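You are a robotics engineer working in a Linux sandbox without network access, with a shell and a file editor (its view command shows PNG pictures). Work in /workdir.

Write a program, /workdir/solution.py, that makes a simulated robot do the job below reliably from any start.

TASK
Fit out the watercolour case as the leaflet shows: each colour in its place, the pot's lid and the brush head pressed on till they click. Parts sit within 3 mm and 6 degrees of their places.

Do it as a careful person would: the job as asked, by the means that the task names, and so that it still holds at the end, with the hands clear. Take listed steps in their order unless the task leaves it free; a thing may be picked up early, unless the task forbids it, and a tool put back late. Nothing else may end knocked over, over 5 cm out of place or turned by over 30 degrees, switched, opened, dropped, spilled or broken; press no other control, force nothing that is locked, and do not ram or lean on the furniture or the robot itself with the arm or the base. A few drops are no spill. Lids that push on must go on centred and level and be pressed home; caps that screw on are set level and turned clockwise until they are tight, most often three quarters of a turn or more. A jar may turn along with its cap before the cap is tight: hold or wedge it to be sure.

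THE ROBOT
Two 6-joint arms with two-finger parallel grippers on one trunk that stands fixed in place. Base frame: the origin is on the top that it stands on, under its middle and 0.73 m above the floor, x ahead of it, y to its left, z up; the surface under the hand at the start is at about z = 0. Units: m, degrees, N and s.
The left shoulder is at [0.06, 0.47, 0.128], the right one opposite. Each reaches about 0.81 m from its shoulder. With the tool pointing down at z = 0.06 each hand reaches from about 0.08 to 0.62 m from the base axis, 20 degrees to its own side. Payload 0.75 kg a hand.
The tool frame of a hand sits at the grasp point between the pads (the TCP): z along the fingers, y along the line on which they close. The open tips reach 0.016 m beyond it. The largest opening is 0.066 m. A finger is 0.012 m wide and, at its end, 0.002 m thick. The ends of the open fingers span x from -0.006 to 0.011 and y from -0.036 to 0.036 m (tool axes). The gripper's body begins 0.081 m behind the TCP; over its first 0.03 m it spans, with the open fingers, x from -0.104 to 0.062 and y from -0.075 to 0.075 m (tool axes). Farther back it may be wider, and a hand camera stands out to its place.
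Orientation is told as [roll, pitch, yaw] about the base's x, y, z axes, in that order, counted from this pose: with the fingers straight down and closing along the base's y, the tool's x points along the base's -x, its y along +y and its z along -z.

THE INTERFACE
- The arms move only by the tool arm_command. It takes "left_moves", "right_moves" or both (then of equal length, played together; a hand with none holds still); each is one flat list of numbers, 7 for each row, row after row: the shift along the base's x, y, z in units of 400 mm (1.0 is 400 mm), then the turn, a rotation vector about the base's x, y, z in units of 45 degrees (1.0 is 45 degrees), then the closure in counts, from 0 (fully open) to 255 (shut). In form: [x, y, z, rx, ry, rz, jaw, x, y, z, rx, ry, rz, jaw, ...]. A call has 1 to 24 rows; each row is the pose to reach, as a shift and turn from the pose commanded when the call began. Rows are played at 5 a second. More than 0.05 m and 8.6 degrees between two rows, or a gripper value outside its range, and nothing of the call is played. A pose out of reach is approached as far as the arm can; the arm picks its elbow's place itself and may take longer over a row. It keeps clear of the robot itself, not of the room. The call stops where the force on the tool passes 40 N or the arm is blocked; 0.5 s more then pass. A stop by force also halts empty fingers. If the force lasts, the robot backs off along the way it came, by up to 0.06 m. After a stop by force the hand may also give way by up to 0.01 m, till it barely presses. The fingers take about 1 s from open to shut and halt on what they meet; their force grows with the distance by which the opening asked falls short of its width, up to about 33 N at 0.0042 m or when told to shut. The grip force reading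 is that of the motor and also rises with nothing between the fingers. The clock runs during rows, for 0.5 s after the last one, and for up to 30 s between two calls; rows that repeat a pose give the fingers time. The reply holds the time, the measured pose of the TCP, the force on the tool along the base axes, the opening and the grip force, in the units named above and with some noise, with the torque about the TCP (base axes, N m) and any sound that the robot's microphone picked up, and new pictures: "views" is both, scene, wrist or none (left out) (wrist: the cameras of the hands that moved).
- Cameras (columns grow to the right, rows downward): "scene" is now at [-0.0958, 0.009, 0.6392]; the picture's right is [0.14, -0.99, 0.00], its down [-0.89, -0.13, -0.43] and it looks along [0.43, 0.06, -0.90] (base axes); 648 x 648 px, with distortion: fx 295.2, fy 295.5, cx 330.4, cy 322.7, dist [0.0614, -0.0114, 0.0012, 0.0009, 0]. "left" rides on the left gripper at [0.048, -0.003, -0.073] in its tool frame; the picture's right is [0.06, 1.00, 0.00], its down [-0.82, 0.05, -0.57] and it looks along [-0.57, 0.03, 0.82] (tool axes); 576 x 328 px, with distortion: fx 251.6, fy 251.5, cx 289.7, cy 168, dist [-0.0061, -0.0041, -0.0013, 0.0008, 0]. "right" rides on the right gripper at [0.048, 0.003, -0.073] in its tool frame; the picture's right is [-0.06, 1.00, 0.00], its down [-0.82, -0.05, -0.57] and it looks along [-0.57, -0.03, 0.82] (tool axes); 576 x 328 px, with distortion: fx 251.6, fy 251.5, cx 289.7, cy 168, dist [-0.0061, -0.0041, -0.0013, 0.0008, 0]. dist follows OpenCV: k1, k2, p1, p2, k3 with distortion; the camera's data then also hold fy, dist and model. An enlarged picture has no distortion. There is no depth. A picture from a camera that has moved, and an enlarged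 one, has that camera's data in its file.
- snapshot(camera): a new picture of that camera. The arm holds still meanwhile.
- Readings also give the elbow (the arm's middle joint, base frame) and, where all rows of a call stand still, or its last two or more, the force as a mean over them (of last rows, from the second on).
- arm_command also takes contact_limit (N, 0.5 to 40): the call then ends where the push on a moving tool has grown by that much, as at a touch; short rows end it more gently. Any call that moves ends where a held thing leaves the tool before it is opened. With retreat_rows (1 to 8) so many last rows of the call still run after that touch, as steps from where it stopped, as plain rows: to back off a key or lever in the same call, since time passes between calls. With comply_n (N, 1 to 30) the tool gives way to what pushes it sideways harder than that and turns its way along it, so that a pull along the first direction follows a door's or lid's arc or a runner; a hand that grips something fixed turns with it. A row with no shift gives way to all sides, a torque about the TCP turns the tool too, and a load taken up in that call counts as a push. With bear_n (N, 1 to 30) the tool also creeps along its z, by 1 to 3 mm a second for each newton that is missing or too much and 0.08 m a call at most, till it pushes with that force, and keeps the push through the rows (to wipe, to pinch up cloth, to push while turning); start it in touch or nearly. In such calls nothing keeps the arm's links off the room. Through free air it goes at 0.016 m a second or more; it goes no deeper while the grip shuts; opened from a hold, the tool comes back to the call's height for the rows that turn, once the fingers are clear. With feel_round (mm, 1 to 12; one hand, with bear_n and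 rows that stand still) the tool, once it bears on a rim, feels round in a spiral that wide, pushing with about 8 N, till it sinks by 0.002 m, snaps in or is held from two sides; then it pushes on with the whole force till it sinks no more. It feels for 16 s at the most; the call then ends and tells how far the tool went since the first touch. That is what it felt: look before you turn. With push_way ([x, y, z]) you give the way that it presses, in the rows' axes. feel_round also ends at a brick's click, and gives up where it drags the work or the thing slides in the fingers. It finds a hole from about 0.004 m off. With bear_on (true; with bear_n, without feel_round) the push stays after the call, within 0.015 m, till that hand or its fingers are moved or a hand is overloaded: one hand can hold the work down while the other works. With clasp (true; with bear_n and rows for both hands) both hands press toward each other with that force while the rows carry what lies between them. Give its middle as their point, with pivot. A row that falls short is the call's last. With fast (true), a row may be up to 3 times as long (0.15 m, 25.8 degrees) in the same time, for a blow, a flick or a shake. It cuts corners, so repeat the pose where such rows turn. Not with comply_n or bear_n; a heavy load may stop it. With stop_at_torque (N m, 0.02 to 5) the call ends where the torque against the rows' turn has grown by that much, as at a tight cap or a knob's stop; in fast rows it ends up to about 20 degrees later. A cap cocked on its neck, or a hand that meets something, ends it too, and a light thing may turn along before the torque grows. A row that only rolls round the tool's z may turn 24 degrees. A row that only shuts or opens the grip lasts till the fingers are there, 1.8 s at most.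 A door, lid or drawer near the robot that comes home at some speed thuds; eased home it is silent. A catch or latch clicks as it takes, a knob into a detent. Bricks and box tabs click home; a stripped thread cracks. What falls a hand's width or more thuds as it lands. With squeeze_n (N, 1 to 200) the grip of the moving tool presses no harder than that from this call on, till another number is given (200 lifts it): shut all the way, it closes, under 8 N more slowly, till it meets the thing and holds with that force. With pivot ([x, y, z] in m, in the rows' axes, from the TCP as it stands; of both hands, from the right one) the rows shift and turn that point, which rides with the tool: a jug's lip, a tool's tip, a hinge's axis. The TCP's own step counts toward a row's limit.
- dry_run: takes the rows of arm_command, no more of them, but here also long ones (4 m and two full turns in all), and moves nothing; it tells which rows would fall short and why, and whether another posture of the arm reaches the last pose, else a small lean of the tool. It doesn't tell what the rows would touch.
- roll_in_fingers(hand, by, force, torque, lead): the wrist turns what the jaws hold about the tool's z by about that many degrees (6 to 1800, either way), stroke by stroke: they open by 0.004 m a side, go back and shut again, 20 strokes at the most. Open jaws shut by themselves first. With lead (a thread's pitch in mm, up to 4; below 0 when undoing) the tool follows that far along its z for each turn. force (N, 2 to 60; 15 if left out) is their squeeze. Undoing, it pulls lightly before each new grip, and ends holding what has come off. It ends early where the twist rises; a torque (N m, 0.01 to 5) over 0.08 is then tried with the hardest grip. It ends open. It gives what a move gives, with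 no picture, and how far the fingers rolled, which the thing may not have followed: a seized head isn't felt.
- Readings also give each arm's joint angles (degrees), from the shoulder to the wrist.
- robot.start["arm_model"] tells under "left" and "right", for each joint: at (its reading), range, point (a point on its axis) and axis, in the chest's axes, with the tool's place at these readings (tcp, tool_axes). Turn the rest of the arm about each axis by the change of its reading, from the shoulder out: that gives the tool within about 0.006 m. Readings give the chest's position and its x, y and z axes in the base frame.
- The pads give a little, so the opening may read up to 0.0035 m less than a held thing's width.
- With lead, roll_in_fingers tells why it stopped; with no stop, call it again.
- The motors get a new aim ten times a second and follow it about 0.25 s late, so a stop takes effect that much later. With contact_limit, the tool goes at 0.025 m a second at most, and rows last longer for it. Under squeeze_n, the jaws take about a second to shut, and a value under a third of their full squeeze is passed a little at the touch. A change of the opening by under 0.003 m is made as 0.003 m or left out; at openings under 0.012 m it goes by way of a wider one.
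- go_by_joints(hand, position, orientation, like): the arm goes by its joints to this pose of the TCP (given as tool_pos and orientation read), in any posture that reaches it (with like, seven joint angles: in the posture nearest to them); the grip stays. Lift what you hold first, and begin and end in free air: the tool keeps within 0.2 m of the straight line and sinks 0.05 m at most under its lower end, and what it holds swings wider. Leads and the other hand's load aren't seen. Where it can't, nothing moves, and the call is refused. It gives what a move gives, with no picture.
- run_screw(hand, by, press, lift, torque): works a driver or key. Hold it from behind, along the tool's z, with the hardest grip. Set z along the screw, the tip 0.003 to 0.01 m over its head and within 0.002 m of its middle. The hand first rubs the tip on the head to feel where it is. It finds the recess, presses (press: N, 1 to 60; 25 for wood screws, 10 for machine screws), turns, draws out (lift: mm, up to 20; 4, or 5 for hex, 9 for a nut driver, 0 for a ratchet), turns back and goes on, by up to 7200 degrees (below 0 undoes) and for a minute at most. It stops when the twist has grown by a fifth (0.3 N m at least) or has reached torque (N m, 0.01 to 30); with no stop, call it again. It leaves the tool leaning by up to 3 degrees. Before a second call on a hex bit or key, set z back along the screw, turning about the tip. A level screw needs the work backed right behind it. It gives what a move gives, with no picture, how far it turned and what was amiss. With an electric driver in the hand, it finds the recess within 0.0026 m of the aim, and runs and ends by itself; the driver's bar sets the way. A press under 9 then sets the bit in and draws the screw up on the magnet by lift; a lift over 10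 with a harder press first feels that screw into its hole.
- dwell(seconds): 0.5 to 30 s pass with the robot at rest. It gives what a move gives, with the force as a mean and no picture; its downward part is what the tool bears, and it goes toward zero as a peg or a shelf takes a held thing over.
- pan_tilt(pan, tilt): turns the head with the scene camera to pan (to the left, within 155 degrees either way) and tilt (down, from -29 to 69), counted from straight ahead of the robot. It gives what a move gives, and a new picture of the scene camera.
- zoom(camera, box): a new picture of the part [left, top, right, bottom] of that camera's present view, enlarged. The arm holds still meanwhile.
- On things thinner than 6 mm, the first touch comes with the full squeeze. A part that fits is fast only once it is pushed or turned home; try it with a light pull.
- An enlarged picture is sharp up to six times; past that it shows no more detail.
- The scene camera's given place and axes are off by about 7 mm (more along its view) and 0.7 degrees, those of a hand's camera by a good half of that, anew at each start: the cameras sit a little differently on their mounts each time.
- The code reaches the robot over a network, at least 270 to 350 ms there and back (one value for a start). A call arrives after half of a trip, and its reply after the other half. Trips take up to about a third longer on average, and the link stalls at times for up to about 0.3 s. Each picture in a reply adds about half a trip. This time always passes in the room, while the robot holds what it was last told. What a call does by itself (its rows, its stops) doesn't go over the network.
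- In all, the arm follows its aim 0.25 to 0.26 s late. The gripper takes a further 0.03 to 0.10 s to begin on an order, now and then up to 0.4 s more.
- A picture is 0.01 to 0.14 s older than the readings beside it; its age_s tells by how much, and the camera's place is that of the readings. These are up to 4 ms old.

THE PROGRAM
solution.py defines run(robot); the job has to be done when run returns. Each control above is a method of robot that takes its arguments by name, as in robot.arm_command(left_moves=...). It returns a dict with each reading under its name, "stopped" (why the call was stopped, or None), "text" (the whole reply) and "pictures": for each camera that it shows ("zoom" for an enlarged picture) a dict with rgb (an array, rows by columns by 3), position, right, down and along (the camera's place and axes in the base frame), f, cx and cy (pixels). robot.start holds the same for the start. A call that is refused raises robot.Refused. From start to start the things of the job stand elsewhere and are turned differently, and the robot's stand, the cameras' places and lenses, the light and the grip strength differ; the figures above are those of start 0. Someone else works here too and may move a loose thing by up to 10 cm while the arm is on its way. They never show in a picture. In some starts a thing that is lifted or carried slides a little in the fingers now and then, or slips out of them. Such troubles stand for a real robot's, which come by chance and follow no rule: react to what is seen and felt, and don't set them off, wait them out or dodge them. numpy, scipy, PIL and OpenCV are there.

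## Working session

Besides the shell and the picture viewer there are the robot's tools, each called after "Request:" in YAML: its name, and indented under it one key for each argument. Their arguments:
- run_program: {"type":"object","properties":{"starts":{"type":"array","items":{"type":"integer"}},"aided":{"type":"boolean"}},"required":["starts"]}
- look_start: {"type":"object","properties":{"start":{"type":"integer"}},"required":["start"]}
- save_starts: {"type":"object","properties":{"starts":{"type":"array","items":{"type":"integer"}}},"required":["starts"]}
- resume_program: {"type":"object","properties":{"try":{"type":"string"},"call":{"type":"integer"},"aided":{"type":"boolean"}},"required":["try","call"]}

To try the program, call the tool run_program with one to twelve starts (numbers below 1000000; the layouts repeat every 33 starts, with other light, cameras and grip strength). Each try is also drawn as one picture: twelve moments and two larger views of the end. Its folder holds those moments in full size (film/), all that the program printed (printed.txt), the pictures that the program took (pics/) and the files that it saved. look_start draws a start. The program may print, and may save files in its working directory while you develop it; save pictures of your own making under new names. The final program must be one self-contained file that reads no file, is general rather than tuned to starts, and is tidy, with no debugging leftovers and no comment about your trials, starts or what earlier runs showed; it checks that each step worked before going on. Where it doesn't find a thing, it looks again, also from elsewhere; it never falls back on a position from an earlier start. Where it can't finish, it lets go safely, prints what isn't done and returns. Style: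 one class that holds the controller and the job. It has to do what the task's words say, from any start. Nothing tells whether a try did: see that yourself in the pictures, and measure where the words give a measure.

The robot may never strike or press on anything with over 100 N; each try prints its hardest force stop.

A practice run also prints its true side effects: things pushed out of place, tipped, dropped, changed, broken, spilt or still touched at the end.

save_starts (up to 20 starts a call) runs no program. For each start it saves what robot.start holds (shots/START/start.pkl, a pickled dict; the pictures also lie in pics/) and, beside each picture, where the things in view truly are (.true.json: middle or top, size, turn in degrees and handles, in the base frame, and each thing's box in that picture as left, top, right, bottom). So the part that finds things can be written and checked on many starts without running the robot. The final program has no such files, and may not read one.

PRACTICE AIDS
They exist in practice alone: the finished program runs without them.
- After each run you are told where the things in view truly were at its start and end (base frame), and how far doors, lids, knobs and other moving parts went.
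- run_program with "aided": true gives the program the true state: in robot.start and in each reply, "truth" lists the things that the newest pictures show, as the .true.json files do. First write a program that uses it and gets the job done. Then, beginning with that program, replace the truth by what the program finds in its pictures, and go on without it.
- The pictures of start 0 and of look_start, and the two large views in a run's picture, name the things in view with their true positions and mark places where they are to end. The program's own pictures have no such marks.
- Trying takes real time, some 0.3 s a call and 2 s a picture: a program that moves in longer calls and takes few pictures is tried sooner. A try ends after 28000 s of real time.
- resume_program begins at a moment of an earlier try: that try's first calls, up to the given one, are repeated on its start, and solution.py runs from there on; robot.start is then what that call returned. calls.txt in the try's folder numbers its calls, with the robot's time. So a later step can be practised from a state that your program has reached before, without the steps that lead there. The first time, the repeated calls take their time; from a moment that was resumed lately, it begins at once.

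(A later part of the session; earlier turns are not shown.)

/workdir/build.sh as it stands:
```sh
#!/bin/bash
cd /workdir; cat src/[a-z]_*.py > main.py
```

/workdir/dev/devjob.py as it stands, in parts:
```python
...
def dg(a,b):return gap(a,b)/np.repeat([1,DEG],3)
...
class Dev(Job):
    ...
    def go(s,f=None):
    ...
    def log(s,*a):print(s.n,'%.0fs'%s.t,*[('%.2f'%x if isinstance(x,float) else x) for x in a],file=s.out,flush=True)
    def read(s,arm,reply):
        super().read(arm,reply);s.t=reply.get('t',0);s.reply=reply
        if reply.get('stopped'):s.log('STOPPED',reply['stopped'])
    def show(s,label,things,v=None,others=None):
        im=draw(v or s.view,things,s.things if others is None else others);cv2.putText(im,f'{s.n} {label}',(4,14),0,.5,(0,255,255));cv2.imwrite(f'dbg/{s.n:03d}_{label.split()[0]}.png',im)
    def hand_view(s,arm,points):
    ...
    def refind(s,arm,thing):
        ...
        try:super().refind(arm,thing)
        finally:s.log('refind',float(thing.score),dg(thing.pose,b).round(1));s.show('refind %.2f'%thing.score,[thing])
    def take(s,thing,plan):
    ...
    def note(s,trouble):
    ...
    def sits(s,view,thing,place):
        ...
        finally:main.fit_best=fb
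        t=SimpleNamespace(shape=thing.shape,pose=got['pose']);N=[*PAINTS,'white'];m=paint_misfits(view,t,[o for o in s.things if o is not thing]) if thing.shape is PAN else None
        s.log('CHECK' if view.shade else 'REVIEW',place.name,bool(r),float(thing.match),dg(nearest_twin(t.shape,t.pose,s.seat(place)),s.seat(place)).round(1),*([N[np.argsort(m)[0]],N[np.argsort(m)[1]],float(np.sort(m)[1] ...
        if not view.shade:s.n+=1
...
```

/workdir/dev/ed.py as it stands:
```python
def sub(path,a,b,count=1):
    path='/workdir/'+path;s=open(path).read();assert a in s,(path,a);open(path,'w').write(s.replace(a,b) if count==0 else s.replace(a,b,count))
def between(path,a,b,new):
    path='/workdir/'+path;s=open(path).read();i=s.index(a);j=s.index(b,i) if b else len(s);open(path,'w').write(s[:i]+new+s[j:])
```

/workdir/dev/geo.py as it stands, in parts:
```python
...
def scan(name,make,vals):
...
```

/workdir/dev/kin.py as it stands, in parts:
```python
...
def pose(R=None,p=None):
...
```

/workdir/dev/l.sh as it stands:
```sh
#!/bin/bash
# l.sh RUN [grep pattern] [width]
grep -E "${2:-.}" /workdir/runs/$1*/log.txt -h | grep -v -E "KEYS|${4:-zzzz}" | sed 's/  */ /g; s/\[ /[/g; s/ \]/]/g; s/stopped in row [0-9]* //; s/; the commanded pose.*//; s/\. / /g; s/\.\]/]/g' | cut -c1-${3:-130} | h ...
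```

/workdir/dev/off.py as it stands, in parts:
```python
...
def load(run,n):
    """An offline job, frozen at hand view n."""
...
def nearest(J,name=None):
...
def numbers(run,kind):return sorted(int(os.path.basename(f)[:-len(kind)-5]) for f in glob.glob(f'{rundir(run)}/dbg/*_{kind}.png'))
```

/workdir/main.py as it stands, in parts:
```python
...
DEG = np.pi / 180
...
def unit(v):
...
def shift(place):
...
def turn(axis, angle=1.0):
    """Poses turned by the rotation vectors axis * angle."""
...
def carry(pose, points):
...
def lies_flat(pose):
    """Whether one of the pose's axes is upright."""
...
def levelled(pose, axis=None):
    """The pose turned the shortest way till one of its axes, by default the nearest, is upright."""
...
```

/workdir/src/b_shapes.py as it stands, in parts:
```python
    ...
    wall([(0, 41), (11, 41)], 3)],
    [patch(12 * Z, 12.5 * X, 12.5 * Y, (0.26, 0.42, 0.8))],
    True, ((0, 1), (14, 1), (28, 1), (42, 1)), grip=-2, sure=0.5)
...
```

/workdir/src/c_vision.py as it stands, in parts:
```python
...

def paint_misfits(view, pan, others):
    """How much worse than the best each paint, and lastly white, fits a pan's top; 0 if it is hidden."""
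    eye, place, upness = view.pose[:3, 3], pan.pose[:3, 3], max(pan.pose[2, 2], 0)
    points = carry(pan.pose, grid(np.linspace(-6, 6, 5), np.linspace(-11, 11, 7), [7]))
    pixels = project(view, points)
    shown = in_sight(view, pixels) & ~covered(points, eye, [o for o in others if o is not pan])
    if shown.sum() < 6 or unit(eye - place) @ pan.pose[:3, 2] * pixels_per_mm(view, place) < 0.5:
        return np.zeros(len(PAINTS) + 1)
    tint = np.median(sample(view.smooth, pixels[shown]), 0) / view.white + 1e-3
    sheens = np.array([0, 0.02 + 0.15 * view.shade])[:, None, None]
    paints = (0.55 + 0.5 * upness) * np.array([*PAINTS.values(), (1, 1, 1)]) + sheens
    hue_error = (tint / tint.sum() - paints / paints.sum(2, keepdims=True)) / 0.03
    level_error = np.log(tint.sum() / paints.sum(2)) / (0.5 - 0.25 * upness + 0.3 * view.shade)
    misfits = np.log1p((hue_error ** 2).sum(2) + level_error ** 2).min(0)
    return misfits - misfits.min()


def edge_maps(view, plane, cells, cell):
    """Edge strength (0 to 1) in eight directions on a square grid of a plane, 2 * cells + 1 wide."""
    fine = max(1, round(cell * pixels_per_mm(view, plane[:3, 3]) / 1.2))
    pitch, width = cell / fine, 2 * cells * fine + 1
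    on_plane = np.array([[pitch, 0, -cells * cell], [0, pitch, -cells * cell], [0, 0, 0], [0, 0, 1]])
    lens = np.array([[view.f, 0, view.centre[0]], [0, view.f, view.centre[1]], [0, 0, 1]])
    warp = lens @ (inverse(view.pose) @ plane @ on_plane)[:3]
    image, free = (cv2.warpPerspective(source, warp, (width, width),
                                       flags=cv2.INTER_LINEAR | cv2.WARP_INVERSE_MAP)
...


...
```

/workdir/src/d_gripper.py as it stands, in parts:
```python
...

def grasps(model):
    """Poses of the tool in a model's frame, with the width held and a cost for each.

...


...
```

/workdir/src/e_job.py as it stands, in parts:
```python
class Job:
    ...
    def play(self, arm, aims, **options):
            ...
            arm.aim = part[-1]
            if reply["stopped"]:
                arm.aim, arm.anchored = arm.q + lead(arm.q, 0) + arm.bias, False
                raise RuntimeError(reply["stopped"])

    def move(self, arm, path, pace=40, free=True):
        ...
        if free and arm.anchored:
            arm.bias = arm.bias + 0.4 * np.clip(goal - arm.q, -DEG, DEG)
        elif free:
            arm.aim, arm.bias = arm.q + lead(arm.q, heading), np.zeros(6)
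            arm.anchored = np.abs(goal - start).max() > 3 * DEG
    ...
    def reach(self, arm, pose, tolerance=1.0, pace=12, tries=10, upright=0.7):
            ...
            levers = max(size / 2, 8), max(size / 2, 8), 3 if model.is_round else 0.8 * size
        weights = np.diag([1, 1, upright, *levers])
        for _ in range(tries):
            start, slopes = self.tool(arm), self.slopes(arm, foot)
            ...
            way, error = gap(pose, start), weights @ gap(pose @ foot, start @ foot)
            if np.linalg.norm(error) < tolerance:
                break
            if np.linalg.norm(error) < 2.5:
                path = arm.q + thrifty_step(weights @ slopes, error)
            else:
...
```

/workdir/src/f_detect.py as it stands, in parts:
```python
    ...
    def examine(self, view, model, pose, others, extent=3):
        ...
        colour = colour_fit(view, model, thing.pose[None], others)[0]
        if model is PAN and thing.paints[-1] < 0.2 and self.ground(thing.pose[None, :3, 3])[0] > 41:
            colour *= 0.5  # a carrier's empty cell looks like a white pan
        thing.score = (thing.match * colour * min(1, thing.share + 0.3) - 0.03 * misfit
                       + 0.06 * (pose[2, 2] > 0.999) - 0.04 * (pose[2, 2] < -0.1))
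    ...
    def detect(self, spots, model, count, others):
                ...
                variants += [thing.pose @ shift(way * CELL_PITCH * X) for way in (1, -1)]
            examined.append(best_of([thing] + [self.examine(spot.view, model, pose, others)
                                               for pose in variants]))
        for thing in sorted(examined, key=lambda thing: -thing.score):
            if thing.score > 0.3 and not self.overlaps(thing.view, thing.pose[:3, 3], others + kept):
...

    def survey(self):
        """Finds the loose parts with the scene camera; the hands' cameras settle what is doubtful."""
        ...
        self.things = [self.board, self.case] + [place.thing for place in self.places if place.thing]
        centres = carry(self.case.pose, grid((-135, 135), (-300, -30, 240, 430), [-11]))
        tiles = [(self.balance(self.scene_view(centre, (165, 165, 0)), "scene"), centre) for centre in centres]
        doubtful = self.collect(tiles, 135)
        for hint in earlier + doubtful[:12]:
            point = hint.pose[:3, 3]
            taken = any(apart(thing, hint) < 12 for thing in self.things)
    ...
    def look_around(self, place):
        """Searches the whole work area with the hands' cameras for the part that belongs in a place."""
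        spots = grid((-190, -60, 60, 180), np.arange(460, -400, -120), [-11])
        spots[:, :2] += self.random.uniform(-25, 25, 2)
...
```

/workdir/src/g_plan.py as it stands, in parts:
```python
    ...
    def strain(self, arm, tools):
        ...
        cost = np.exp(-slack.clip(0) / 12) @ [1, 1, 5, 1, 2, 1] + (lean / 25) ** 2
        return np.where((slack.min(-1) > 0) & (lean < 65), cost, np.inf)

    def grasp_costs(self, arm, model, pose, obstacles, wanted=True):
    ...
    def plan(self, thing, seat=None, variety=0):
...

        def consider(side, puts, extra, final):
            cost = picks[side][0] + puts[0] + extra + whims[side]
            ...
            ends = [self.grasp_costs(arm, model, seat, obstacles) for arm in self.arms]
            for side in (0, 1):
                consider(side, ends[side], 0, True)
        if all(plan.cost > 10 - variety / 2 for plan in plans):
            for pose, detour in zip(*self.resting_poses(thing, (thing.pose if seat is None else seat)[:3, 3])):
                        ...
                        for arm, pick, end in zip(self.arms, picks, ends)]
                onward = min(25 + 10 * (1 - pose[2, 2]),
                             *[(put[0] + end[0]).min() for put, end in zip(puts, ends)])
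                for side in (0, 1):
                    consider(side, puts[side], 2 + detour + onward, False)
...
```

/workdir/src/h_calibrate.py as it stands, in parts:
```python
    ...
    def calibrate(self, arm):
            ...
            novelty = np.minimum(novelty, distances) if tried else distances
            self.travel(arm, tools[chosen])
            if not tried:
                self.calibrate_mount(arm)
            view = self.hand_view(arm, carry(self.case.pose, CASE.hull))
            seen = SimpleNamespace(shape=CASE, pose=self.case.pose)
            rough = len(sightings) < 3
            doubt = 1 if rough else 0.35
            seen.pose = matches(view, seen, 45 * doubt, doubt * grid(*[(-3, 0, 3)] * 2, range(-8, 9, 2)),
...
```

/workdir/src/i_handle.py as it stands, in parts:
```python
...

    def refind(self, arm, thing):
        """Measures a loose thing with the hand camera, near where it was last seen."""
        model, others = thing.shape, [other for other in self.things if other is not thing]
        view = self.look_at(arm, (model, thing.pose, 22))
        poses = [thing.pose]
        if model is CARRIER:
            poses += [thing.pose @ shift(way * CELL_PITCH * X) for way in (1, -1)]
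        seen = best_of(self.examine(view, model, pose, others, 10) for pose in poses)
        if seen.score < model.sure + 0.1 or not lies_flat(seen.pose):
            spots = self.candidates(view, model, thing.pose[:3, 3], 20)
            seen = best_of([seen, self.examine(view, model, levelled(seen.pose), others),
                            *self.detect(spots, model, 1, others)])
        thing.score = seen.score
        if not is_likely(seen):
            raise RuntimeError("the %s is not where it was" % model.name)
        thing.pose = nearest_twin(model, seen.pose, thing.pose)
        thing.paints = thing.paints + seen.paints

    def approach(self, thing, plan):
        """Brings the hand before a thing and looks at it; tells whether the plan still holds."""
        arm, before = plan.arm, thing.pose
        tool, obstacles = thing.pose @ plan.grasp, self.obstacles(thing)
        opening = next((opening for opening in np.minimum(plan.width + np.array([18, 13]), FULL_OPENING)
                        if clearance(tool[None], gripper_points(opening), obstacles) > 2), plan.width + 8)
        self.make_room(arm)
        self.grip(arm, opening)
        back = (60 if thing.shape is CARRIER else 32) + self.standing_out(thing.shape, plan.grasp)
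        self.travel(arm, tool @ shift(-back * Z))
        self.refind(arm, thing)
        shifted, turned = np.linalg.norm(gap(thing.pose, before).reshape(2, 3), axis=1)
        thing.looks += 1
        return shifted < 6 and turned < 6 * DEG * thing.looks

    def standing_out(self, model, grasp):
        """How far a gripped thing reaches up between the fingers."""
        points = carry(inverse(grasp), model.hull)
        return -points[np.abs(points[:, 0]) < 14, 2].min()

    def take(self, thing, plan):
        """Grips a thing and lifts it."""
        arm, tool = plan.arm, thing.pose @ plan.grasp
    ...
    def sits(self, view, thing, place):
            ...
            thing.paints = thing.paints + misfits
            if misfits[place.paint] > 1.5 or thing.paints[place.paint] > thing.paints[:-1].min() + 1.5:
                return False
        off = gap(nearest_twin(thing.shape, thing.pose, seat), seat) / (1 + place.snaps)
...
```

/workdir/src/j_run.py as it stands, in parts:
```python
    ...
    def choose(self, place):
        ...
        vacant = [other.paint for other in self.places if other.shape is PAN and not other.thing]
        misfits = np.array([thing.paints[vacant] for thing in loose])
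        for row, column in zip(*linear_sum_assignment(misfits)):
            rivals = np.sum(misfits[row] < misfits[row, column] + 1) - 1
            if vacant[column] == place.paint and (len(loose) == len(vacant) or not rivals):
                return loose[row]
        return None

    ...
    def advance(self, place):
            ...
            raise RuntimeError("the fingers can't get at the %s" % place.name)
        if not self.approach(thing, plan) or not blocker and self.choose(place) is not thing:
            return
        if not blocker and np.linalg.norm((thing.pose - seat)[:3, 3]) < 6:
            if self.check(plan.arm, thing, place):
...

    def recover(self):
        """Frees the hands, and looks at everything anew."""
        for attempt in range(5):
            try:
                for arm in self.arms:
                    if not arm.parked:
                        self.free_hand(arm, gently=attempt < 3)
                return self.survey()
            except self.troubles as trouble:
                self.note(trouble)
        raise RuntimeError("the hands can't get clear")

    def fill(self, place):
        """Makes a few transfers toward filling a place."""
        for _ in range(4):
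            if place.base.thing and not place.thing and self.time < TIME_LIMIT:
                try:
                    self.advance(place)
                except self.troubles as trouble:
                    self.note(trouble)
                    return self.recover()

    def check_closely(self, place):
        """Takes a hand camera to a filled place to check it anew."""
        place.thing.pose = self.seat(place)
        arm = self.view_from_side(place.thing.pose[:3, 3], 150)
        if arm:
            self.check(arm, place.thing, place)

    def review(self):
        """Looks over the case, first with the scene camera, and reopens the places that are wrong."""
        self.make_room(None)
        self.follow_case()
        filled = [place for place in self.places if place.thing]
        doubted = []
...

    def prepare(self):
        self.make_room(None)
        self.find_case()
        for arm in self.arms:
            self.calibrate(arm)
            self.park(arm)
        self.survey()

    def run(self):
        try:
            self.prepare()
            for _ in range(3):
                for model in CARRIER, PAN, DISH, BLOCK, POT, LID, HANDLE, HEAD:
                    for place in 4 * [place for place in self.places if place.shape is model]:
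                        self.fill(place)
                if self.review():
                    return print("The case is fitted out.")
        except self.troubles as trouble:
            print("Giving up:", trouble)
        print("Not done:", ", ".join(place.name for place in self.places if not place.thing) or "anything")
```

```bash
cd /workdir; python3 - <<'EOF'
import glob,json,numpy as np
for f in sorted(glob.glob('shots/*/pics/*scene*.true.json')):
    d=json.load(open(f));d=d if isinstance(d,list) else d.get('things',d)
    print(f.split('/')[1],[(t['name'].split()[0],t['tilt'],[round(1000*x) for x in t['centre']]) for t in d if t.get('tilt',0)>2])
EOF
cd dev; ./l.sh 030_start0 "plan grey|refind|inspect|CHECK grey|TROUBLE|survey" 170 | head -70 | grep -n -B1 -A3 -E "grey|survey" | cut -c1-190 | head -50
```

```text
0 [('pan', 21, [185, -220, 13]), ('brown', 33, [464, 502, 14]), ('grey', 90, [539, 423, 10])]
1 [('yellow', 33, [340, 500, 15])]
10 []
11 []
2 [('pan', 8, [522, -249, 18]), ('orange', 43, [525, 485, 17]), ('red', 46, [356, 498, 15]), ('pink', 25, [187, 346, 13]), ('blotting', 16, [175, -162, 17])]
3 [('pan', 7, [531, -268, 17]), ('blotting', 31, [180, -285, 17])]
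4 [('pan', 8, [543, -291, 15]), ('orange', 25, [506, 459, 12]), ('pink', 33, [188, 265, 14])]
5 [('yellow', 36, [321, 549, 15]), ('red', 90, [535, 302, 16]), ('purple', 26, [426, 558, 12]), ('blue', 90, [514, 562, 10])]
6 [('pan', 12, [521, -241, 18]), ('orange', 25, [443, 505, 13])]
7 [('pan', 6, [543, -255, 15]), ('brown', 36, [193, 168, 15]), ('blotting', 16, [181, 104, 18])]
8 [('pan', 5, [569, -148, 14]), ('blotting', 18, [185, 143, 19])]
9 [('orange', 39, [377, 499, 15]), ('black', 90, [296, 509, 10])]
6-22 231s inspect [557.21 -112.66 12.44] []
7:22 231s survey [('stand', 0.55), ('pan', 0.65)] missing ['pan']
8-23 248s refind 0.80 [-0.8 0.4 -0.6 0.3 0.1 0.2]
9-25 296s refind 0.69 [0.6 -0.3 0.9 -0.9 -0.2 0.2]
10-32 365s refind 0.81 [0.5 1.2 -0.4 0.5 0.6 0]
--
29-117 987s inspect [554.52 443.64 14.99] [('pan', 0.57, array([549.27, 429.48, 10.4]), np.float64(0.01))]
30:117 987s == plan grey left stage 15.75 lean [1 0] [549 429 10] [455 373 22]
31-118 1002s refind 0.56 [-0.6 1.1 -0.5 -15.3 -177.2 -0.5]
32:118 1002s == plan grey left stage 17.09 lean [2 0] [549 431 10] [495 457 22]
33-119 1011s refind 0.58 [-0.2 -0.2 0.5 15.6 176.6 0.2]
34:119 1011s == plan grey left stage 15.68 lean [1 0] [549 430 10] [489 413 22]
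35-120 1020s refind 0.56 [-0.4 -0.1 0.8 -0 -0.4 -0.1]
36:121 1048s == plan grey left final 11.50 lean [45 45] [490 413 22] [369 85 47]
37-122 1059s refind 0.42 [0 0 0 0 0 0]
38-122 1059s TROUBLE the pan is not where it was
39-123 1104s inspect [490.36 413.42 22] [('pan', 0.59, array([491.53, 413.64, 22.72]), np.float64(-0.02))]
40:123 1104s survey [('stand', 0.55), ('pan', 0.59)] missing []
41-124 1111s refind 0.88 [-1.2 1.5 1.5 -0.7 -0.4 -0.2]
42:130 1164s == plan grey left stage 16.39 lean [1 0] [492 414 23] [449 381 22]
43-131 1176s refind 0.63 [-0.4 0.9 1 0.6 0.3 0.1]
44:132 1203s == plan grey left final 12.95 lean [45 45] [451 380 22] [369 85 47]
45-133 1213s refind 0.61 [-0.3 0.3 2.3 0.1 0.1 0.2]
46:139 1262s CHECK grey False 0.39 [-0.2 -0.8 3.4 -0.5 0.8 -1.8] white grey 0.92
47:139 1262s == plan grey left final 3.34 lean [1 0] [369 84 51] [369 85 47]
48-140 1268s refind 0.20 [0 0 0 0 0 0]
49-140 1268s TROUBLE the pan is not where it was
50-141 1315s inspect [368.96 84.44 50.82] []
--
56-147 1354s inspect [192.28 454.94 19.43] []
57:147 1354s survey [('stand', 0.56), ('handle', 0.61)] missing ['pan']
58-148 1360s inspect [191.05 543.38 14.93] []
59-149 1365s inspect [321.05 543.17 14.95] []
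60-150 1372s inspect [441.05 542.98 14.97] []
```

```bash
cd /workdir/dev && cat > t9.py <<'EOF'
from off import *
FLIP=turn(X,np.pi);N=[*PAINTS,'white']
for run in sys.argv[1:]:
  for n in numbers(run,'refind'):
    J=load(run,n);tag=J.p['tag']
    if tag not in PAINTS:continue
    t=nearest(J,'pan');others=[o for o in J.things if o is not t];v=J.look_at()
    if tag not in('grey','beige') and abs(t.pose[2,2])>0.5:continue
    J.ground0=J.ground
    a=J.examine(v,PAN,t.pose,others,10);b=J.examine(v,PAN,a.pose@FLIP,others);a=best_of([a,J.examine(v,PAN,b.pose@FLIP,others)])
    face=unit(v.pose[:3,3]-a.pose[:3,3])@a.pose[:3,2];m=a.paints if face>0 else b.paints
    print(run[4:],n,tag,'z %.2f face %.2f'%(a.pose[2,2],face),'match %.2f %.2f score %.2f %.2f'%(a.match,b.match,a.score,b.score),N[m.argmin()],'own %.1f white %.1f'%(m[N.index(tag)],m[-1]))
EOF
python3 t9.py 030_start0 030_start2 030_start4 030_start5 030_start7 030_start9 030_start10 030_start11
```

```text
start0 95 beige z 1.00 face 0.95 match 0.84 0.80 score 0.90 0.16 beige own 0.0 white 2.7
start0 118 grey z 0.03 face -0.29 match 0.69 0.53 score 0.60 0.51 white own 0.6 white 0.0
start0 119 grey z 0.03 face 0.33 match 0.59 0.60 score 0.57 0.52 white own 0.7 white 0.0
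start0 120 grey z 0.03 face -0.32 match 0.65 0.41 score 0.57 0.40 white own 0.6 white 0.0
start0 122 grey z 0.01 face 0.47 match 0.63 0.74 score 0.62 0.65 grey own 0.0 white 1.0
start0 131 grey z -0.02 face -0.34 match 0.75 0.52 score 0.65 0.33 grey own 0.0 white 0.6
start0 133 grey z -0.01 face 0.45 match 0.62 0.77 score 0.61 0.68 grey own 0.0 white 0.2
start0 140 grey z 1.00 face 0.94 match 0.36 0.60 score 0.20 0.21 white own 0.8 white 0.0
start2 135 beige z 1.00 face 0.94 match 0.79 0.68 score 0.79 0.12 beige own 0.0 white 2.6
start2 149 grey z 1.00 face 0.90 match 0.75 0.67 score 0.80 0.54 grey own 0.0 white 1.1
start4 94 beige z 1.00 face 0.93 match 0.83 0.80 score 0.89 0.16 beige own 0.0 white 2.5
start4 108 grey z 1.00 face 0.87 match 0.79 0.71 score 0.85 0.58 grey own 0.0 white 1.0
start5 57 red z 0.02 face 0.17 match 0.57 0.63 score 0.50 0.55 brown own 2.8 white 2.0
start5 59 red z 0.02 face 0.16 match 0.59 0.66 score 0.52 0.58 brown own 2.7 white 1.9
start5 75 blue z -0.02 face 0.88 match 0.56 0.72 score 0.53 0.62 white own 3.7 white 0.0
start5 94 beige z 1.00 face 0.96 match 0.85 0.80 score 0.91 0.09 beige own 0.0 white 2.8
start5 108 grey z 1.00 face 0.95 match 0.89 0.81 score 0.95 0.67 grey own 0.0 white 1.1
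start5 122 red z 0.02 face 0.16 match 0.56 0.61 score 0.49 0.54 brown own 2.8 white 1.9
start5 124 red z 0.01 face 0.39 match 0.65 0.70 score 0.60 0.40 red own 0.0 white 3.8
start7 88 beige z 1.00 face 0.96 match 0.86 0.78 score 0.92 0.12 beige own 0.0 white 2.7
start7 102 grey z 1.00 face 0.95 match 0.88 0.81 score 0.94 0.67 grey own 0.0 white 1.3
start9 116 beige z 1.00 face 0.96 match 0.89 0.82 score 0.94 0.14 beige own 0.0 white 2.6
start9 130 grey z 1.00 face 0.92 match 0.86 0.80 score 0.92 0.66 grey own 0.0 white 1.2
start9 137 black z 0.02 face 0.95 match 0.84 0.74 score 0.84 0.63 black own 0.0 white 1.5
start10 93 beige z 1.00 face 0.79 match 0.67 0.58 score 0.73 0.18 beige own 0.0 white 2.7
start10 107 grey z 1.00 face 0.96 match 0.86 0.80 score 0.92 0.66 grey own 0.0 white 1.4
start11 83 beige z 1.00 face 0.96 match 0.86 0.79 score 0.92 0.13 beige own 0.0 white 2.7
start11 97 grey z 1.00 face 0.97 match 0.83 0.72 score 0.89 0.59 grey own 0.0 white 1.1
```

```bash
cd /workdir/dev && cat > t10.py <<'EOF'
from off import *
for run in sys.argv[1:]:
  for n in numbers(run,'refind'):
    J=load(run,n);tag=J.p['tag']
    name={'lid':'lid','block':'block','dish':'dish','pot':'pot','brush handle':'handle','brush head':'head'}.get(tag)
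    if not name:continue
    t=nearest(J,name);others=[o for o in J.things if o is not t];v=J.look_at()
    a=J.examine(v,t.shape,t.pose,others,10);c=colour_fit(v,t.shape,a.pose[None],others)[0]
    P=carry(a.pose,grid((-6,0,6),(-6,0,6),[t.shape.half[2] if name!='dish' else -5]));seen=np.median(sample(v.smooth,project(v,P)),0)/v.white
    print(run[4:],n,name,'match %.2f colour %.2f score %.2f'%(a.match,c,a.score),seen if name in('lid','block') else '')
EOF
python3 t10.py 030_start0 030_start2 030_start4 030_start5 030_start7 030_start9 030_start10 030_start11 | sort -k3,3 -s
```

```text
start0 241 block match 0.85 colour 1.00 score 0.91 [0.44 0.69 0.83]
start2 179 block match 0.76 colour 0.88 score 0.66 [0.3  0.46 0.55]
start4 129 block match 0.82 colour 0.96 score 0.85 [0.33 0.52 0.63]
start5 227 block match 0.81 colour 0.99 score 0.86 [0.49 0.69 0.82]
start7 125 block match 0.77 colour 0.99 score 0.76 [0.42 0.68 0.83]
start9 155 block match 0.74 colour 0.98 score 0.79 [0.27 0.44 0.52]
start10 133 block match 0.72 colour 0.99 score 0.77 [0.33 0.53 0.66]
start11 121 block match 0.79 colour 0.96 score 0.81 [0.45 0.71 0.85]
start0 234 dish match 0.73 colour 0.95 score 0.75 
start2 163 dish match 0.82 colour 1.00 score 0.88 
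start2 170 dish match 0.84 colour 0.99 score 0.89 
start4 122 dish match 0.76 colour 0.97 score 0.80 
start5 220 dish match 0.80 colour 0.93 score 0.81 
start7 118 dish match 0.76 colour 0.93 score 0.76 
start9 148 dish match 0.78 colour 0.83 score 0.71 
start10 123 dish match 0.12 colour 0.99 score 0.17 
start10 124 dish match 0.87 colour 1.00 score 0.93 
start10 126 dish match 0.79 colour 0.98 score 0.83 
start11 114 dish match 0.71 colour 0.99 score 0.77 
start0 262 handle match 0.80 colour 0.97 score 0.84 
start2 201 handle match 0.80 colour 0.95 score 0.81 
start4 150 handle match 0.81 colour 0.95 score 0.82 
start4 151 handle match 0.80 colour 0.96 score 0.82 
start5 248 handle match 0.84 colour 0.96 score 0.87 
start7 146 handle match 0.83 colour 0.97 score 0.87 
start9 176 handle match 0.79 colour 0.97 score 0.83 
start10 151 handle match 0.83 colour 0.98 score 0.87 
start11 142 handle match 0.76 colour 0.96 score 0.79 
start0 269 head match 0.82 colour 0.99 score 0.87 
start2 208 head match 0.80 colour 0.99 score 0.85 
start4 158 head match 0.81 colour 1.00 score 0.87 
start5 255 head match 0.85 colour 1.00 score 0.90 
start7 153 head match 0.80 colour 1.00 score 0.86 
start9 185 head match 0.79 colour 0.99 score 0.85 
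start10 158 head match 0.80 colour 1.00 score 0.85 
start11 149 head match 0.81 colour 0.99 score 0.86 
start0 255 lid match 0.74 colour 0.97 score 0.77 [0.3  0.45 0.81]
start2 193 lid match 0.69 colour 0.96 score 0.66 [0.17 0.26 0.46]
start2 194 lid match 0.73 colour 1.00 score 0.71 [0.1  0.18 0.33]
start4 143 lid match 0.78 colour 0.95 score 0.74 [0.14 0.26 0.5 ]
start5 241 lid match 0.72 colour 0.95 score 0.74 [0.24 0.36 0.63]
start7 139 lid match 0.87 colour 0.48 score 0.48 [0.43 0.54 0.83]
start9 169 lid match 0.64 colour 0.95 score 0.67 [0.3  0.46 0.79]
start10 147 lid match 0.87 colour 0.30 score 0.33 [0.51 0.63 0.91]
start10 148 lid match 0.87 colour 0.30 score 0.32 [0.52 0.63 0.92]
start10 149 lid match 0.87 colour 0.30 score 0.32 [0.51 0.63 0.91]
start10 150 lid match 0.87 colour 0.30 score 0.32 [0.52 0.63 0.92]
start10 181 lid match 0.87 colour 0.30 score 0.33 [0.51 0.63 0.92]
start11 135 lid match 0.63 colour 0.99 score 0.68 [0.25 0.39 0.68]
start0 248 pot match 0.79 colour 0.97 score 0.83 
start2 186 pot match 0.82 colour 0.97 score 0.86 
start4 136 pot match 0.89 colour 0.94 score 0.90 
start5 234 pot match 0.80 colour 1.00 score 0.86 
start7 132 pot match 0.79 colour 1.00 score 0.78 
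start9 162 pot match 0.78 colour 0.99 score 0.84 
start10 140 pot match 0.75 colour 0.99 score 0.80 
start11 128 pot match 0.89 colour 0.91 score 0.87 
```

```bash
cd /workdir/dev && cat > t11.py <<'EOF'
from off import *
N=[*PAINTS,'white']
for run in sys.argv[1:]:
  for n in numbers(run,'refind'):
    J=load(run,n);tag=J.p['tag']
    if tag not in PAINTS:continue
    t=nearest(J,'pan');others=[o for o in J.things if o is not t];v=J.look_at()
    a=J.examine(v,t.shape,t.pose,others,10);c=colour_fit(v,t.shape,a.pose[None],others)[0]
    P=carry(a.pose,grid((-5,0,5),(-6,0,6),[7]));seen=np.median(sample(v.smooth,project(v,P)),0)/v.white
    m=np.sort(a.paints)
    if (c<0.85 or a.score<.7 or m[1]<.7 or N[a.paints.argmin()]!=tag) and a.pose[2,2]>.5:print(run[4:],n,tag,'z %.2f match %.2f colour %.2f score %.2f'%(a.pose[2,2],a.match,c,a.score),seen,[N[i] for i in np.argsort(a.paints)[:2]],m[1].round(1))
EOF
python3 t11.py 030_start0 030_start2 030_start4 030_start5 030_start7 030_start9 030_start10 030_start11 ; ./l.sh 030_start2 "TROUBLE|took|plan .* carrier" | head; ./l.sh 030_start7 "TROUBLE|took|plan .* carrier" | head
```

```text
start0 60 pink z 1.00 match 0.60 colour 1.00 score 0.66 [1.09 0.55 0.77] ['pink', 'brown'] 2.9
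start0 140 grey z 1.00 match 0.36 colour 0.75 score 0.20 [1.   1.01 1.  ] ['white', 'grey'] 0.8
start5 41 yellow z 0.82 match 0.83 colour 0.72 score 0.60 [0.99 0.85 0.28] ['yellow', 'brown'] 2.2
start5 58 red z 1.00 match 0.77 colour 1.00 score 0.83 [0.44 0.28 0.19] ['brown', 'beige'] 2.5
start5 60 red z 1.00 match 0.76 colour 0.99 score 0.82 [0.45 0.29 0.21] ['brown', 'beige'] 2.6
start5 77 blue z 1.00 match 0.69 colour 0.89 score 0.67 [0.98 0.97 0.93] ['white', 'grey'] 0.8
start5 78 blue z 1.00 match 0.85 colour 1.00 score 0.91 [0.6  0.62 0.63] ['grey', 'white'] 1.0
start5 79 blue z 1.00 match 0.88 colour 1.00 score 0.94 [0.18 0.18 0.18] ['black', 'grey'] 2.2
start5 133 blue z 1.00 match 0.66 colour 0.90 score 0.65 [0.97 0.96 0.92] ['white', 'grey'] 0.8
start5 140 blue z 1.00 match 0.41 colour 0.66 score 0.20 [1.11 1.11 1.08] ['white', 'grey'] 1.1
start9 93 blue z 1.00 match 0.89 colour 0.81 score 0.79 [0.26 0.35 0.69] ['blue', 'purple'] 3.1
start11 112 red z 1.00 match 0.00 colour 0.00 score 0.06 [0.22 0.22 0.22] ['yellow', 'orange'] 0.0
27 259s == plan far carrier right stage 9.09 lean [7 8] [398 -240 19] [148 87 6]
28 288s took 37.40 38.00
29 306s == plan far carrier left final 1.89 lean [0 0] [148 86 6] [424 124 39]
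30 334s took 37.40 38.00
36 360s == plan near carrier right final 8.68 lean [23 30] [531 -247 17] [364 123 39]
37 384s took 0.00 38.00
37 384s TROUBLE (right hand): the held thing left the tool
47 516s == plan near carrier right stage 9.17 lean [8 8] [527 -247 19] [145 71 6]
48 549s took 37.40 38.00
49 567s == plan near carrier left final 1.73 lean [0 0] [145 71 6] [364 123 39]
16 116s == plan far carrier right final 13.89 lean [38 37] [411 -184 19] [423 121 39]
17 172s took 37.20 38.00
23 214s == plan near carrier right final 7.80 lean [24 30] [553 -256 15] [362 120 39]
24 234s took 0.00 38.00
24 234s TROUBLE the fingers closed to 0 mm on the carrier
24 244s == plan near carrier right final 8.85 lean [30 30] [617 -252 6] [362 120 39]
25 301s took 37.50 38.00
32 358s took 30.00 31.00
39 408s took 30.00 31.00
46 461s took 30.00 31.00
```

```bash
cd /workdir/dev && cat > /tmp/e.py <<'EOF'
from ed import *
# arm
sub('src/e_job.py','''            if reply["stopped"]:
                arm.aim, arm.anchored = arm.q + lead(arm.q, 0) + arm.bias, False
                raise RuntimeError(reply["stopped"])
''','''            if reply["stopped"] or "out of reach" in reply["text"]:
                arm.aim, arm.anchored = arm.q + lead(arm.q, 0) + arm.bias, False
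                raise RuntimeError(reply["stopped"] or "the %s hand can't get there" % arm.name)
''')
sub('src/e_job.py','''            arm.bias = arm.bias + 0.4 * np.clip(goal - arm.q, -DEG, DEG)
''','''            arm.bias = arm.bias + 0.4 * np.clip(goal - arm.q, -DEG, DEG)
            arm.anchored = np.abs(arm.bias).max() < 1.5 * DEG
''')
sub('src/e_job.py','''        weights = np.diag([1, 1, upright, *levers])
''','''        weights, left = np.diag([1, 1, upright, *levers]), np.inf
''')
sub('src/e_job.py','''            if np.linalg.norm(error) < tolerance:
                break
            if np.linalg.norm(error) < 2.5:
''','''            before, left = left, np.linalg.norm(error)
            if left < tolerance:
                break
            if left > max(5, 0.75 * before):
                raise RuntimeError("the %s hand is held up" % arm.name)
            if left < 2.5:
''')
sub('src/d_gripper.py','''def grasps(model):''','''def room_to_base(links, q):
    """How much nearer the robot lets a hand come to its own arm's base."""
    spots = carry(forward(links, q) @ TIPS, np.array([[0, 40, -33], [0, -40, -33], [-13, 0, -150]]))
    base = links.shoulder * [1, 1, 0] + 20 * Z
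    return (np.linalg.norm(spots - base, axis=-1) - [139, 139, 203]).min(-1)


def grasps(model):''')
sub('src/g_plan.py','''        return np.where((slack.min(-1) > 0) & (lean < 65), cost, np.inf)
''','''        folded = q[:, 2] > 120 * DEG
        if folded.any():
            room = room_to_base(arm.links, q[folded])
            cost[folded] += np.where(room > 0, 12 * np.exp(-room.clip(0) / 7), np.inf)
        return np.where((slack.min(-1) > 0) & (lean < 65), cost, np.inf)
''')
# upright first
sub('src/g_plan.py','''            for side in (0, 1):
                consider(side, ends[side], 0, True)
''','''            for side in (0, 1) if ready(thing.pose) else ():
                consider(side, ends[side], 0, True)
''')
sub('src/g_plan.py','''        def consider(side''','''        def ready(pose):
            return pose[2, 2] > 0.5 or model.is_round

        def consider(side''')
sub('src/g_plan.py','''                onward = min(25 + 10 * (1 - pose[2, 2]),
                             *[(put[0] + end[0]).min() for put, end in zip(puts, ends)])
''','''                onward = min([25 + 10 * (1 - pose[2, 2])]
                             + [(put[0] + end[0]).min() for put, end in zip(puts, ends) if ready(pose)])
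''')
# paint
between('src/c_vision.py','def paint_misfits','def edge_maps','''def paint_misfits(view, pan, others):
    """How much worse than the best each paint fits a pan: on its top (row 0) or its underside (row 1)."""
    eye, place = view.pose[:3, 3], pan.pose[:3, 3]
    facing = unit(eye - place) @ pan.pose[:3, 2]
    side = 1 if facing > 0 else -1
    points = carry(pan.pose, grid(np.linspace(-6, 6, 5), np.linspace(-11, 11, 7), [7 * side]))
    pixels, upness = project(view, points), max(side * pan.pose[2, 2], 0)
    shown = in_sight(view, pixels) & ~covered(points, eye, [o for o in others if o is not pan])
    if shown.sum() < 6 or abs(facing) < max(0.25, 0.5 / pixels_per_mm(view, place)):
        return np.zeros((2, len(PAINTS)))
    tint = np.median(sample(view.smooth, pixels[shown]), 0) / view.white + 1e-3
    sheens = np.array([0, 0.02 + 0.15 * view.shade])[:, None, None]
    paints = (0.55 + 0.5 * upness) * np.array([*PAINTS.values(), (1, 1, 1)]) + sheens
    hue_error = (tint / tint.sum() - paints / paints.sum(2, keepdims=True)) / 0.03
    level_error = np.log(tint.sum() / paints.sum(2)) / (0.5 - 0.25 * upness + 0.3 * view.shade)
    *painted, bare = np.log1p((hue_error ** 2).sum(2) + level_error ** 2).min(0)
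    return np.array([painted, [bare] * len(painted)])[::side] - min(*painted, bare)


def turn_over(pan):
    """Takes the other broad face of a pan for its top."""
    pan.pose, pan.paints = pan.pose @ turn(X, np.pi), pan.paints[::-1]


''')
sub('src/f_detect.py','''        if model is PAN and thing.paints[-1] < 0.2 and self.ground(thing.pose[None, :3, 3])[0] > 41:
            colour *= 0.5  # a carrier's empty cell looks like a white pan
''','')
sub('src/f_detect.py','''            examined.append(best_of([thing] + [self.examine(spot.view, model, pose, others)
                                               for pose in variants]))
''','''            thing = best_of([thing] + [self.examine(spot.view, model, pose, others) for pose in variants])
            if model is PAN and self.ground(thing.pose[None, :3, 3])[0] > 41 and thing.paints.max(1).min() < 0.2:
                thing.score *= 0.5  # a carrier's empty cell looks like an unpainted face
            examined.append(thing)
''')
between('src/i_handle.py','    def refind','    def standing_out','''    def refind(self, arm, thing):
        """Measures a loose thing with the hand camera, near where it was last seen."""
        model, others = thing.shape, [other for other in self.things if other is not thing]
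        view = self.look_at(arm, (model, thing.pose, 22))
        poses = [thing.pose]
        if model is CARRIER:
            poses += [thing.pose @ shift(way * CELL_PITCH * X) for way in (1, -1)]
        if model is PAN:
            poses += [thing.pose @ turn(X, np.pi)]
        seen = best_of(self.examine(view, model, pose, others, 10) for pose in poses)
        if seen.score < model.sure + 0.1 or not lies_flat(seen.pose):
            spots = self.candidates(view, model, thing.pose[:3, 3], 20)
            seen = best_of([seen, self.examine(view, model, levelled(seen.pose), others),
                            *self.detect(spots, model, 1, others)])
        thing.score = seen.score
        if not is_likely(seen):
            raise RuntimeError("the %s is not where it was" % model.name)
        if model is PAN:
            self.read_paint(view, thing, seen, others)
        thing.pose = nearest_twin(model, seen.pose, thing.pose)

    def read_paint(self, view, pan, seen, others):
        """Adds to what is known of a pan's paint; the paint's outline also tells which face has it."""
        reverse = self.examine(view, PAN, seen.pose @ turn(X, np.pi), others)
        if abs(unit((view.pose - seen.pose)[:3, 3]) @ seen.pose[:3, 2]) > 0.6:
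            seen.paints += 12 * np.clip([[-1], [1]] * np.array(seen.match - reverse.match), 0, 0.2)
        if seen.pose[:3, 2] @ pan.pose[:3, 2] < 0:
            turn_over(seen)
        pan.paints = np.minimum(pan.paints, pan.paints[::-1] + 1.5) + seen.paints

    def approach(self, thing, plan):
        """Brings the hand before a thing and looks at it."""
        arm, tool, obstacles = plan.arm, thing.pose @ plan.grasp, self.obstacles(thing)
        opening = next((opening for opening in np.minimum(plan.width + np.array([18, 13]), FULL_OPENING)
                        if clearance(tool[None], gripper_points(opening), obstacles) > 2), plan.width + 8)
        self.make_room(arm)
        self.grip(arm, opening)
        back = (60 if thing.shape is CARRIER else 32) + self.standing_out(thing.shape, plan.grasp)
        self.travel(arm, tool @ shift(-back * Z))
        self.refind(arm, thing)
        thing.looks += 1

''')
sub('src/i_handle.py','''            if misfits[place.paint] > 1.5 or thing.paints[place.paint] > thing.paints[:-1].min() + 1.5:
''','''            if max(misfits[0, place.paint], thing.paints[0, place.paint] - thing.paints.min()) > 1.5:
''')
sub('src/j_run.py','''        misfits = np.array([thing.paints[vacant] for thing in loose])
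''','''        misfits = np.array([thing.paints.min(0)[vacant] for thing in loose])
''')
sub('src/j_run.py','''                return loose[row]
''','''                if loose[row].paints[:, place.paint].argmin():
                    turn_over(loose[row])
                return loose[row]
''')
sub('src/j_run.py','''        if not self.approach(thing, plan) or not blocker and self.choose(place) is not thing:
            return
''','''        planned = thing.pose
        self.approach(thing, plan)
        mistaken = not blocker and self.choose(place) is not thing
        shifted, turned = np.linalg.norm(gap(thing.pose, planned).reshape(2, 3), axis=1)
        if mistaken or shifted > 6 or turned > 6 * DEG * min(thing.looks, 4):
            return
''')
sub('src/b_shapes.py','(0.26, 0.42, 0.8)','(0.37, 0.53, 0.86)')
# regions
sub('src/f_detect.py','''        centres = carry(self.case.pose, grid((-135, 135), (-300, -30, 240, 430), [-11]))
        tiles = [(self.balance(self.scene_view(centre, (165, 165, 0)), "scene"), centre) for centre in centres]
        doubtful = self.collect(tiles, 135)
        for hint in earlier + doubtful[:12]:
''','''        doubtful = self.scan(135, 135, (-300, -30, 240, 430))
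        if any(self.missing(place.shape) for place in self.places):
            doubtful += self.scan(320, 70, (-350, -210, -70, 70, 210, 350))
        for hint in earlier + sorted(doubtful, key=lambda thing: -thing.score)[:12]:
''')
sub('src/f_detect.py','''    def survey(self):''','''    def scan(self, x, extent, ys):
        """Searches two rows of squares, x before and behind the case's middle, with the scene camera."""
        tiles = [(self.balance(self.scene_view(centre, (extent + 30, extent + 30, 0)), "scene"), centre)
                 for centre in carry(self.case.pose, grid((-x, x), ys, [-11]))]
        return self.collect(tiles, extent)

    def survey(self):''')
sub('src/f_detect.py','grid((-190, -60, 60, 180), np.arange','grid((-230, -115, 0, 115, 230), np.arange')
EOF
python3 /tmp/e.py 2>&1 || PYTHONPATH=. python3 /tmp/e.py; cat sv.py
```

```text
Traceback (most recent call last):
  File "/tmp/e.py", line 1, in <module>
    from ed import *
ModuleNotFoundError: No module named 'ed'
"""offline scene survey on saved tiles"""
from off import *
import data
def job(i):
    d=data.load(i);J=Job.__new__(Job);J.scene_pose=d['scene'];J.casts={}
    J.case=SimpleNamespace(shape=CASE,pose=d['case']);J.board=SimpleNamespace(shape=BOARD,pose=d['board']);J.things=[J.board,J.case];J.places=leaflet(J.case);J.doubts=[];J.phantoms=[]
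    J.balance(make_view([p for p in d['pics'] if p['tag']=='case'][-1]['pic'],d['scene']),'scene')
    return J,[(J.balance(v,'scene'),c) for v,c in data.tiles(d)],data.truth_of(d)
kind=lambda n:'carrier' if 'carrier' in n else 'pan' if 'pan' in n else n.split()[-1]
if __name__=='__main__':
  for i in map(int,sys.argv[1:]) if sys.argv[1:] else data.survey_logs():
    J,V,tr=job(i);t0=time.time();doubt=J.collect(V,135);print('---',i,'%.0fs'%(time.time()-t0),'missing',{m.name:J.missing(m) for m in PARTS if J.missing(m)},'doubts',len(doubt))
    used=[]
    for n,p,tilt,yaw in tr:
        if kind(n) not in('pan','carrier','dish','block'):continue
        C=[t for t in J.things+doubt if t.shape.name==kind(n) and np.linalg.norm(t.pose[:3,3]-p)<(30 if 'carr' in n else 15)]
        if not C:print('  ',n,'MISSING',p.round(),tilt);continue
        t=best_of(C);used.append(t);e=t.pose[:3,3]-p;tl=np.degrees(np.arccos(t.pose[2,2]));rank=[k for k,o in enumerate(doubt) if o is t]
        if rank or np.abs(e).max()>2.5 or abs(tl-tilt)>5:print('  ',n,'doubt',rank,'s%.2f m%.2f'%(t.score,t.match),e.round(1),'tilt',tilt,round(tl))
    for t in J.things[2:]:
        if t.shape.name in('pan','carrier','dish','block') and all(t is not u for u in used):print('   FALSE',t.shape.name,round(t.score,2),t.pose[:3,3].round())
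    for t in J.things[2:]+doubt:t.tile=[k for k,(v,c) in enumerate(V) if v is t.view][0]
    Pk(open(f'/tmp/sv{i}.pk','wb')).dump((J.things,doubt))
```

```bash
cd /workdir/dev && cat > /tmp/e.py <<'EOF'
from ed import *
between('src/j_run.py','    def recover(self):','    def check_closely','''    def recover(self):
        """Frees the hands, and looks at everything anew."""
        for attempt in range(5):
            try:
                for arm in self.arms:
                    if not arm.parked:
                        self.free_hand(arm, gently=attempt < 3)
                return self.survey()
            except self.troubles as trouble:
                self.note(trouble)
        raise RuntimeError("the hands can't get clear")

    def succeeds(self, step, *arguments):
        """Takes a step of the job, and recovers if it goes wrong."""
        try:
            step(*arguments)
            return True
        except self.troubles as trouble:
            self.note(trouble)
            self.recover()
            return False

    def fill(self, place):
        """Makes a few transfers toward filling a place."""
        for _ in range(4):
            due = place.base.thing and not place.thing and self.time < TIME_LIMIT
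            if not due or not self.succeeds(self.advance, place):
                break

''')
sub('src/j_run.py','''        self.make_room(None)
        return all(place.thing for place in self.places)
''','''        self.make_room(None)
''')
between('src/j_run.py','    def prepare(self):',None,'''    def prepare(self):
        self.make_room(None)
        self.find_case()
        for arm in self.arms:
            self.calibrate(arm)
            self.park(arm)
        self.recover()

    def withdraw(self):
        """Lets go of everything and takes the hands away, as far as that can be done."""
        for arm in self.arms:
            for gently in (True, False):
                try:
                    if self.case and not arm.parked:
                        self.free_hand(arm, gently)
                        self.park(arm)
                except self.troubles as trouble:
                    self.note(trouble)

    def run(self):
        try:
            self.prepare()
            for _ in range(4):
                for model in CARRIER, PAN, DISH, BLOCK, POT, LID, HANDLE, HEAD:
                    for place in 4 * [place for place in self.places if place.shape is model]:
                        self.fill(place)
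                if self.succeeds(self.review) and all(place.thing for place in self.places):
                    return print("The case is fitted out.")
        except self.troubles as trouble:
            print("Giving up:", trouble)
        self.withdraw()
        print("Not done:", ", ".join(place.name for place in self.places if not place.thing) or "anything")
''')
sub('src/h_calibrate.py','''            self.travel(arm, tools[chosen])
            if not tried:
                self.calibrate_mount(arm)
''','''            try:
                self.travel(arm, tools[chosen])
            except self.troubles as trouble:
                self.note(trouble)
            if not tried:
                self.calibrate_mount(arm)
''')
sub('dev/devjob.py','''        if reply.get('stopped'):s.log('STOPPED',reply['stopped'])''','''        if reply.get('stopped'):s.log('STOPPED',reply['stopped'])
        if 'out of reach' in reply.get('text',''):s.log('SHORT',[l for l in reply['text'].split('\\n') if 'out of reach' in l],(arm.q/DEG).round())''')
sub('dev/devjob.py','''m=paint_misfits(view,t,[o for o in s.things if o is not thing]) if thing.shape is PAN else None''','''m=paint_misfits(view,t,[o for o in s.things if o is not thing]) if thing.shape is PAN else None
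        if m is not None:m=np.r_[m[0],m[1,0]]''')
sub('dev/devjob.py','''finally:s.log('refind',float(thing.score),dg(thing.pose,b).round(1));''','''finally:s.log('refind',float(thing.score),dg(thing.pose,b).round(1),*([list(PAINTS)[thing.paints.min(0).argmin()],thing.paints.min(1)] if thing.shape is PAN else []));''')
EOF
PYTHONPATH=. python3 /tmp/e.py; cd ..; ./build.sh; cat > solution.py <<'EOF'
import sys
sys.path.insert(0,'/workdir');sys.path.insert(0,'/workdir/dev')
from devjob import *
def run(robot):
    J=Dev(robot);J.limit=6
    J.go()
EOF
cd dev; python3 sv.py 5 9 2>&1 | tail -20
```

```text
--- 5 33s missing {'pan': 2} doubts 16
   red paint pan doubt [0] s0.58 m0.75 [-0.2  0.9 -0.5] tilt 90 90
   blue paint pan doubt [1] s0.49 m0.57 [0.3 0.6 0. ] tilt 90 90
--- 9 33s missing {'pan': 2} doubts 23
   orange paint pan doubt [0] s0.60 m0.72 [-1.7 -1.3  2.8] tilt 39 36
   black paint pan doubt [7] s0.44 m0.50 [0.2 1.  0. ] tilt 90 90
```

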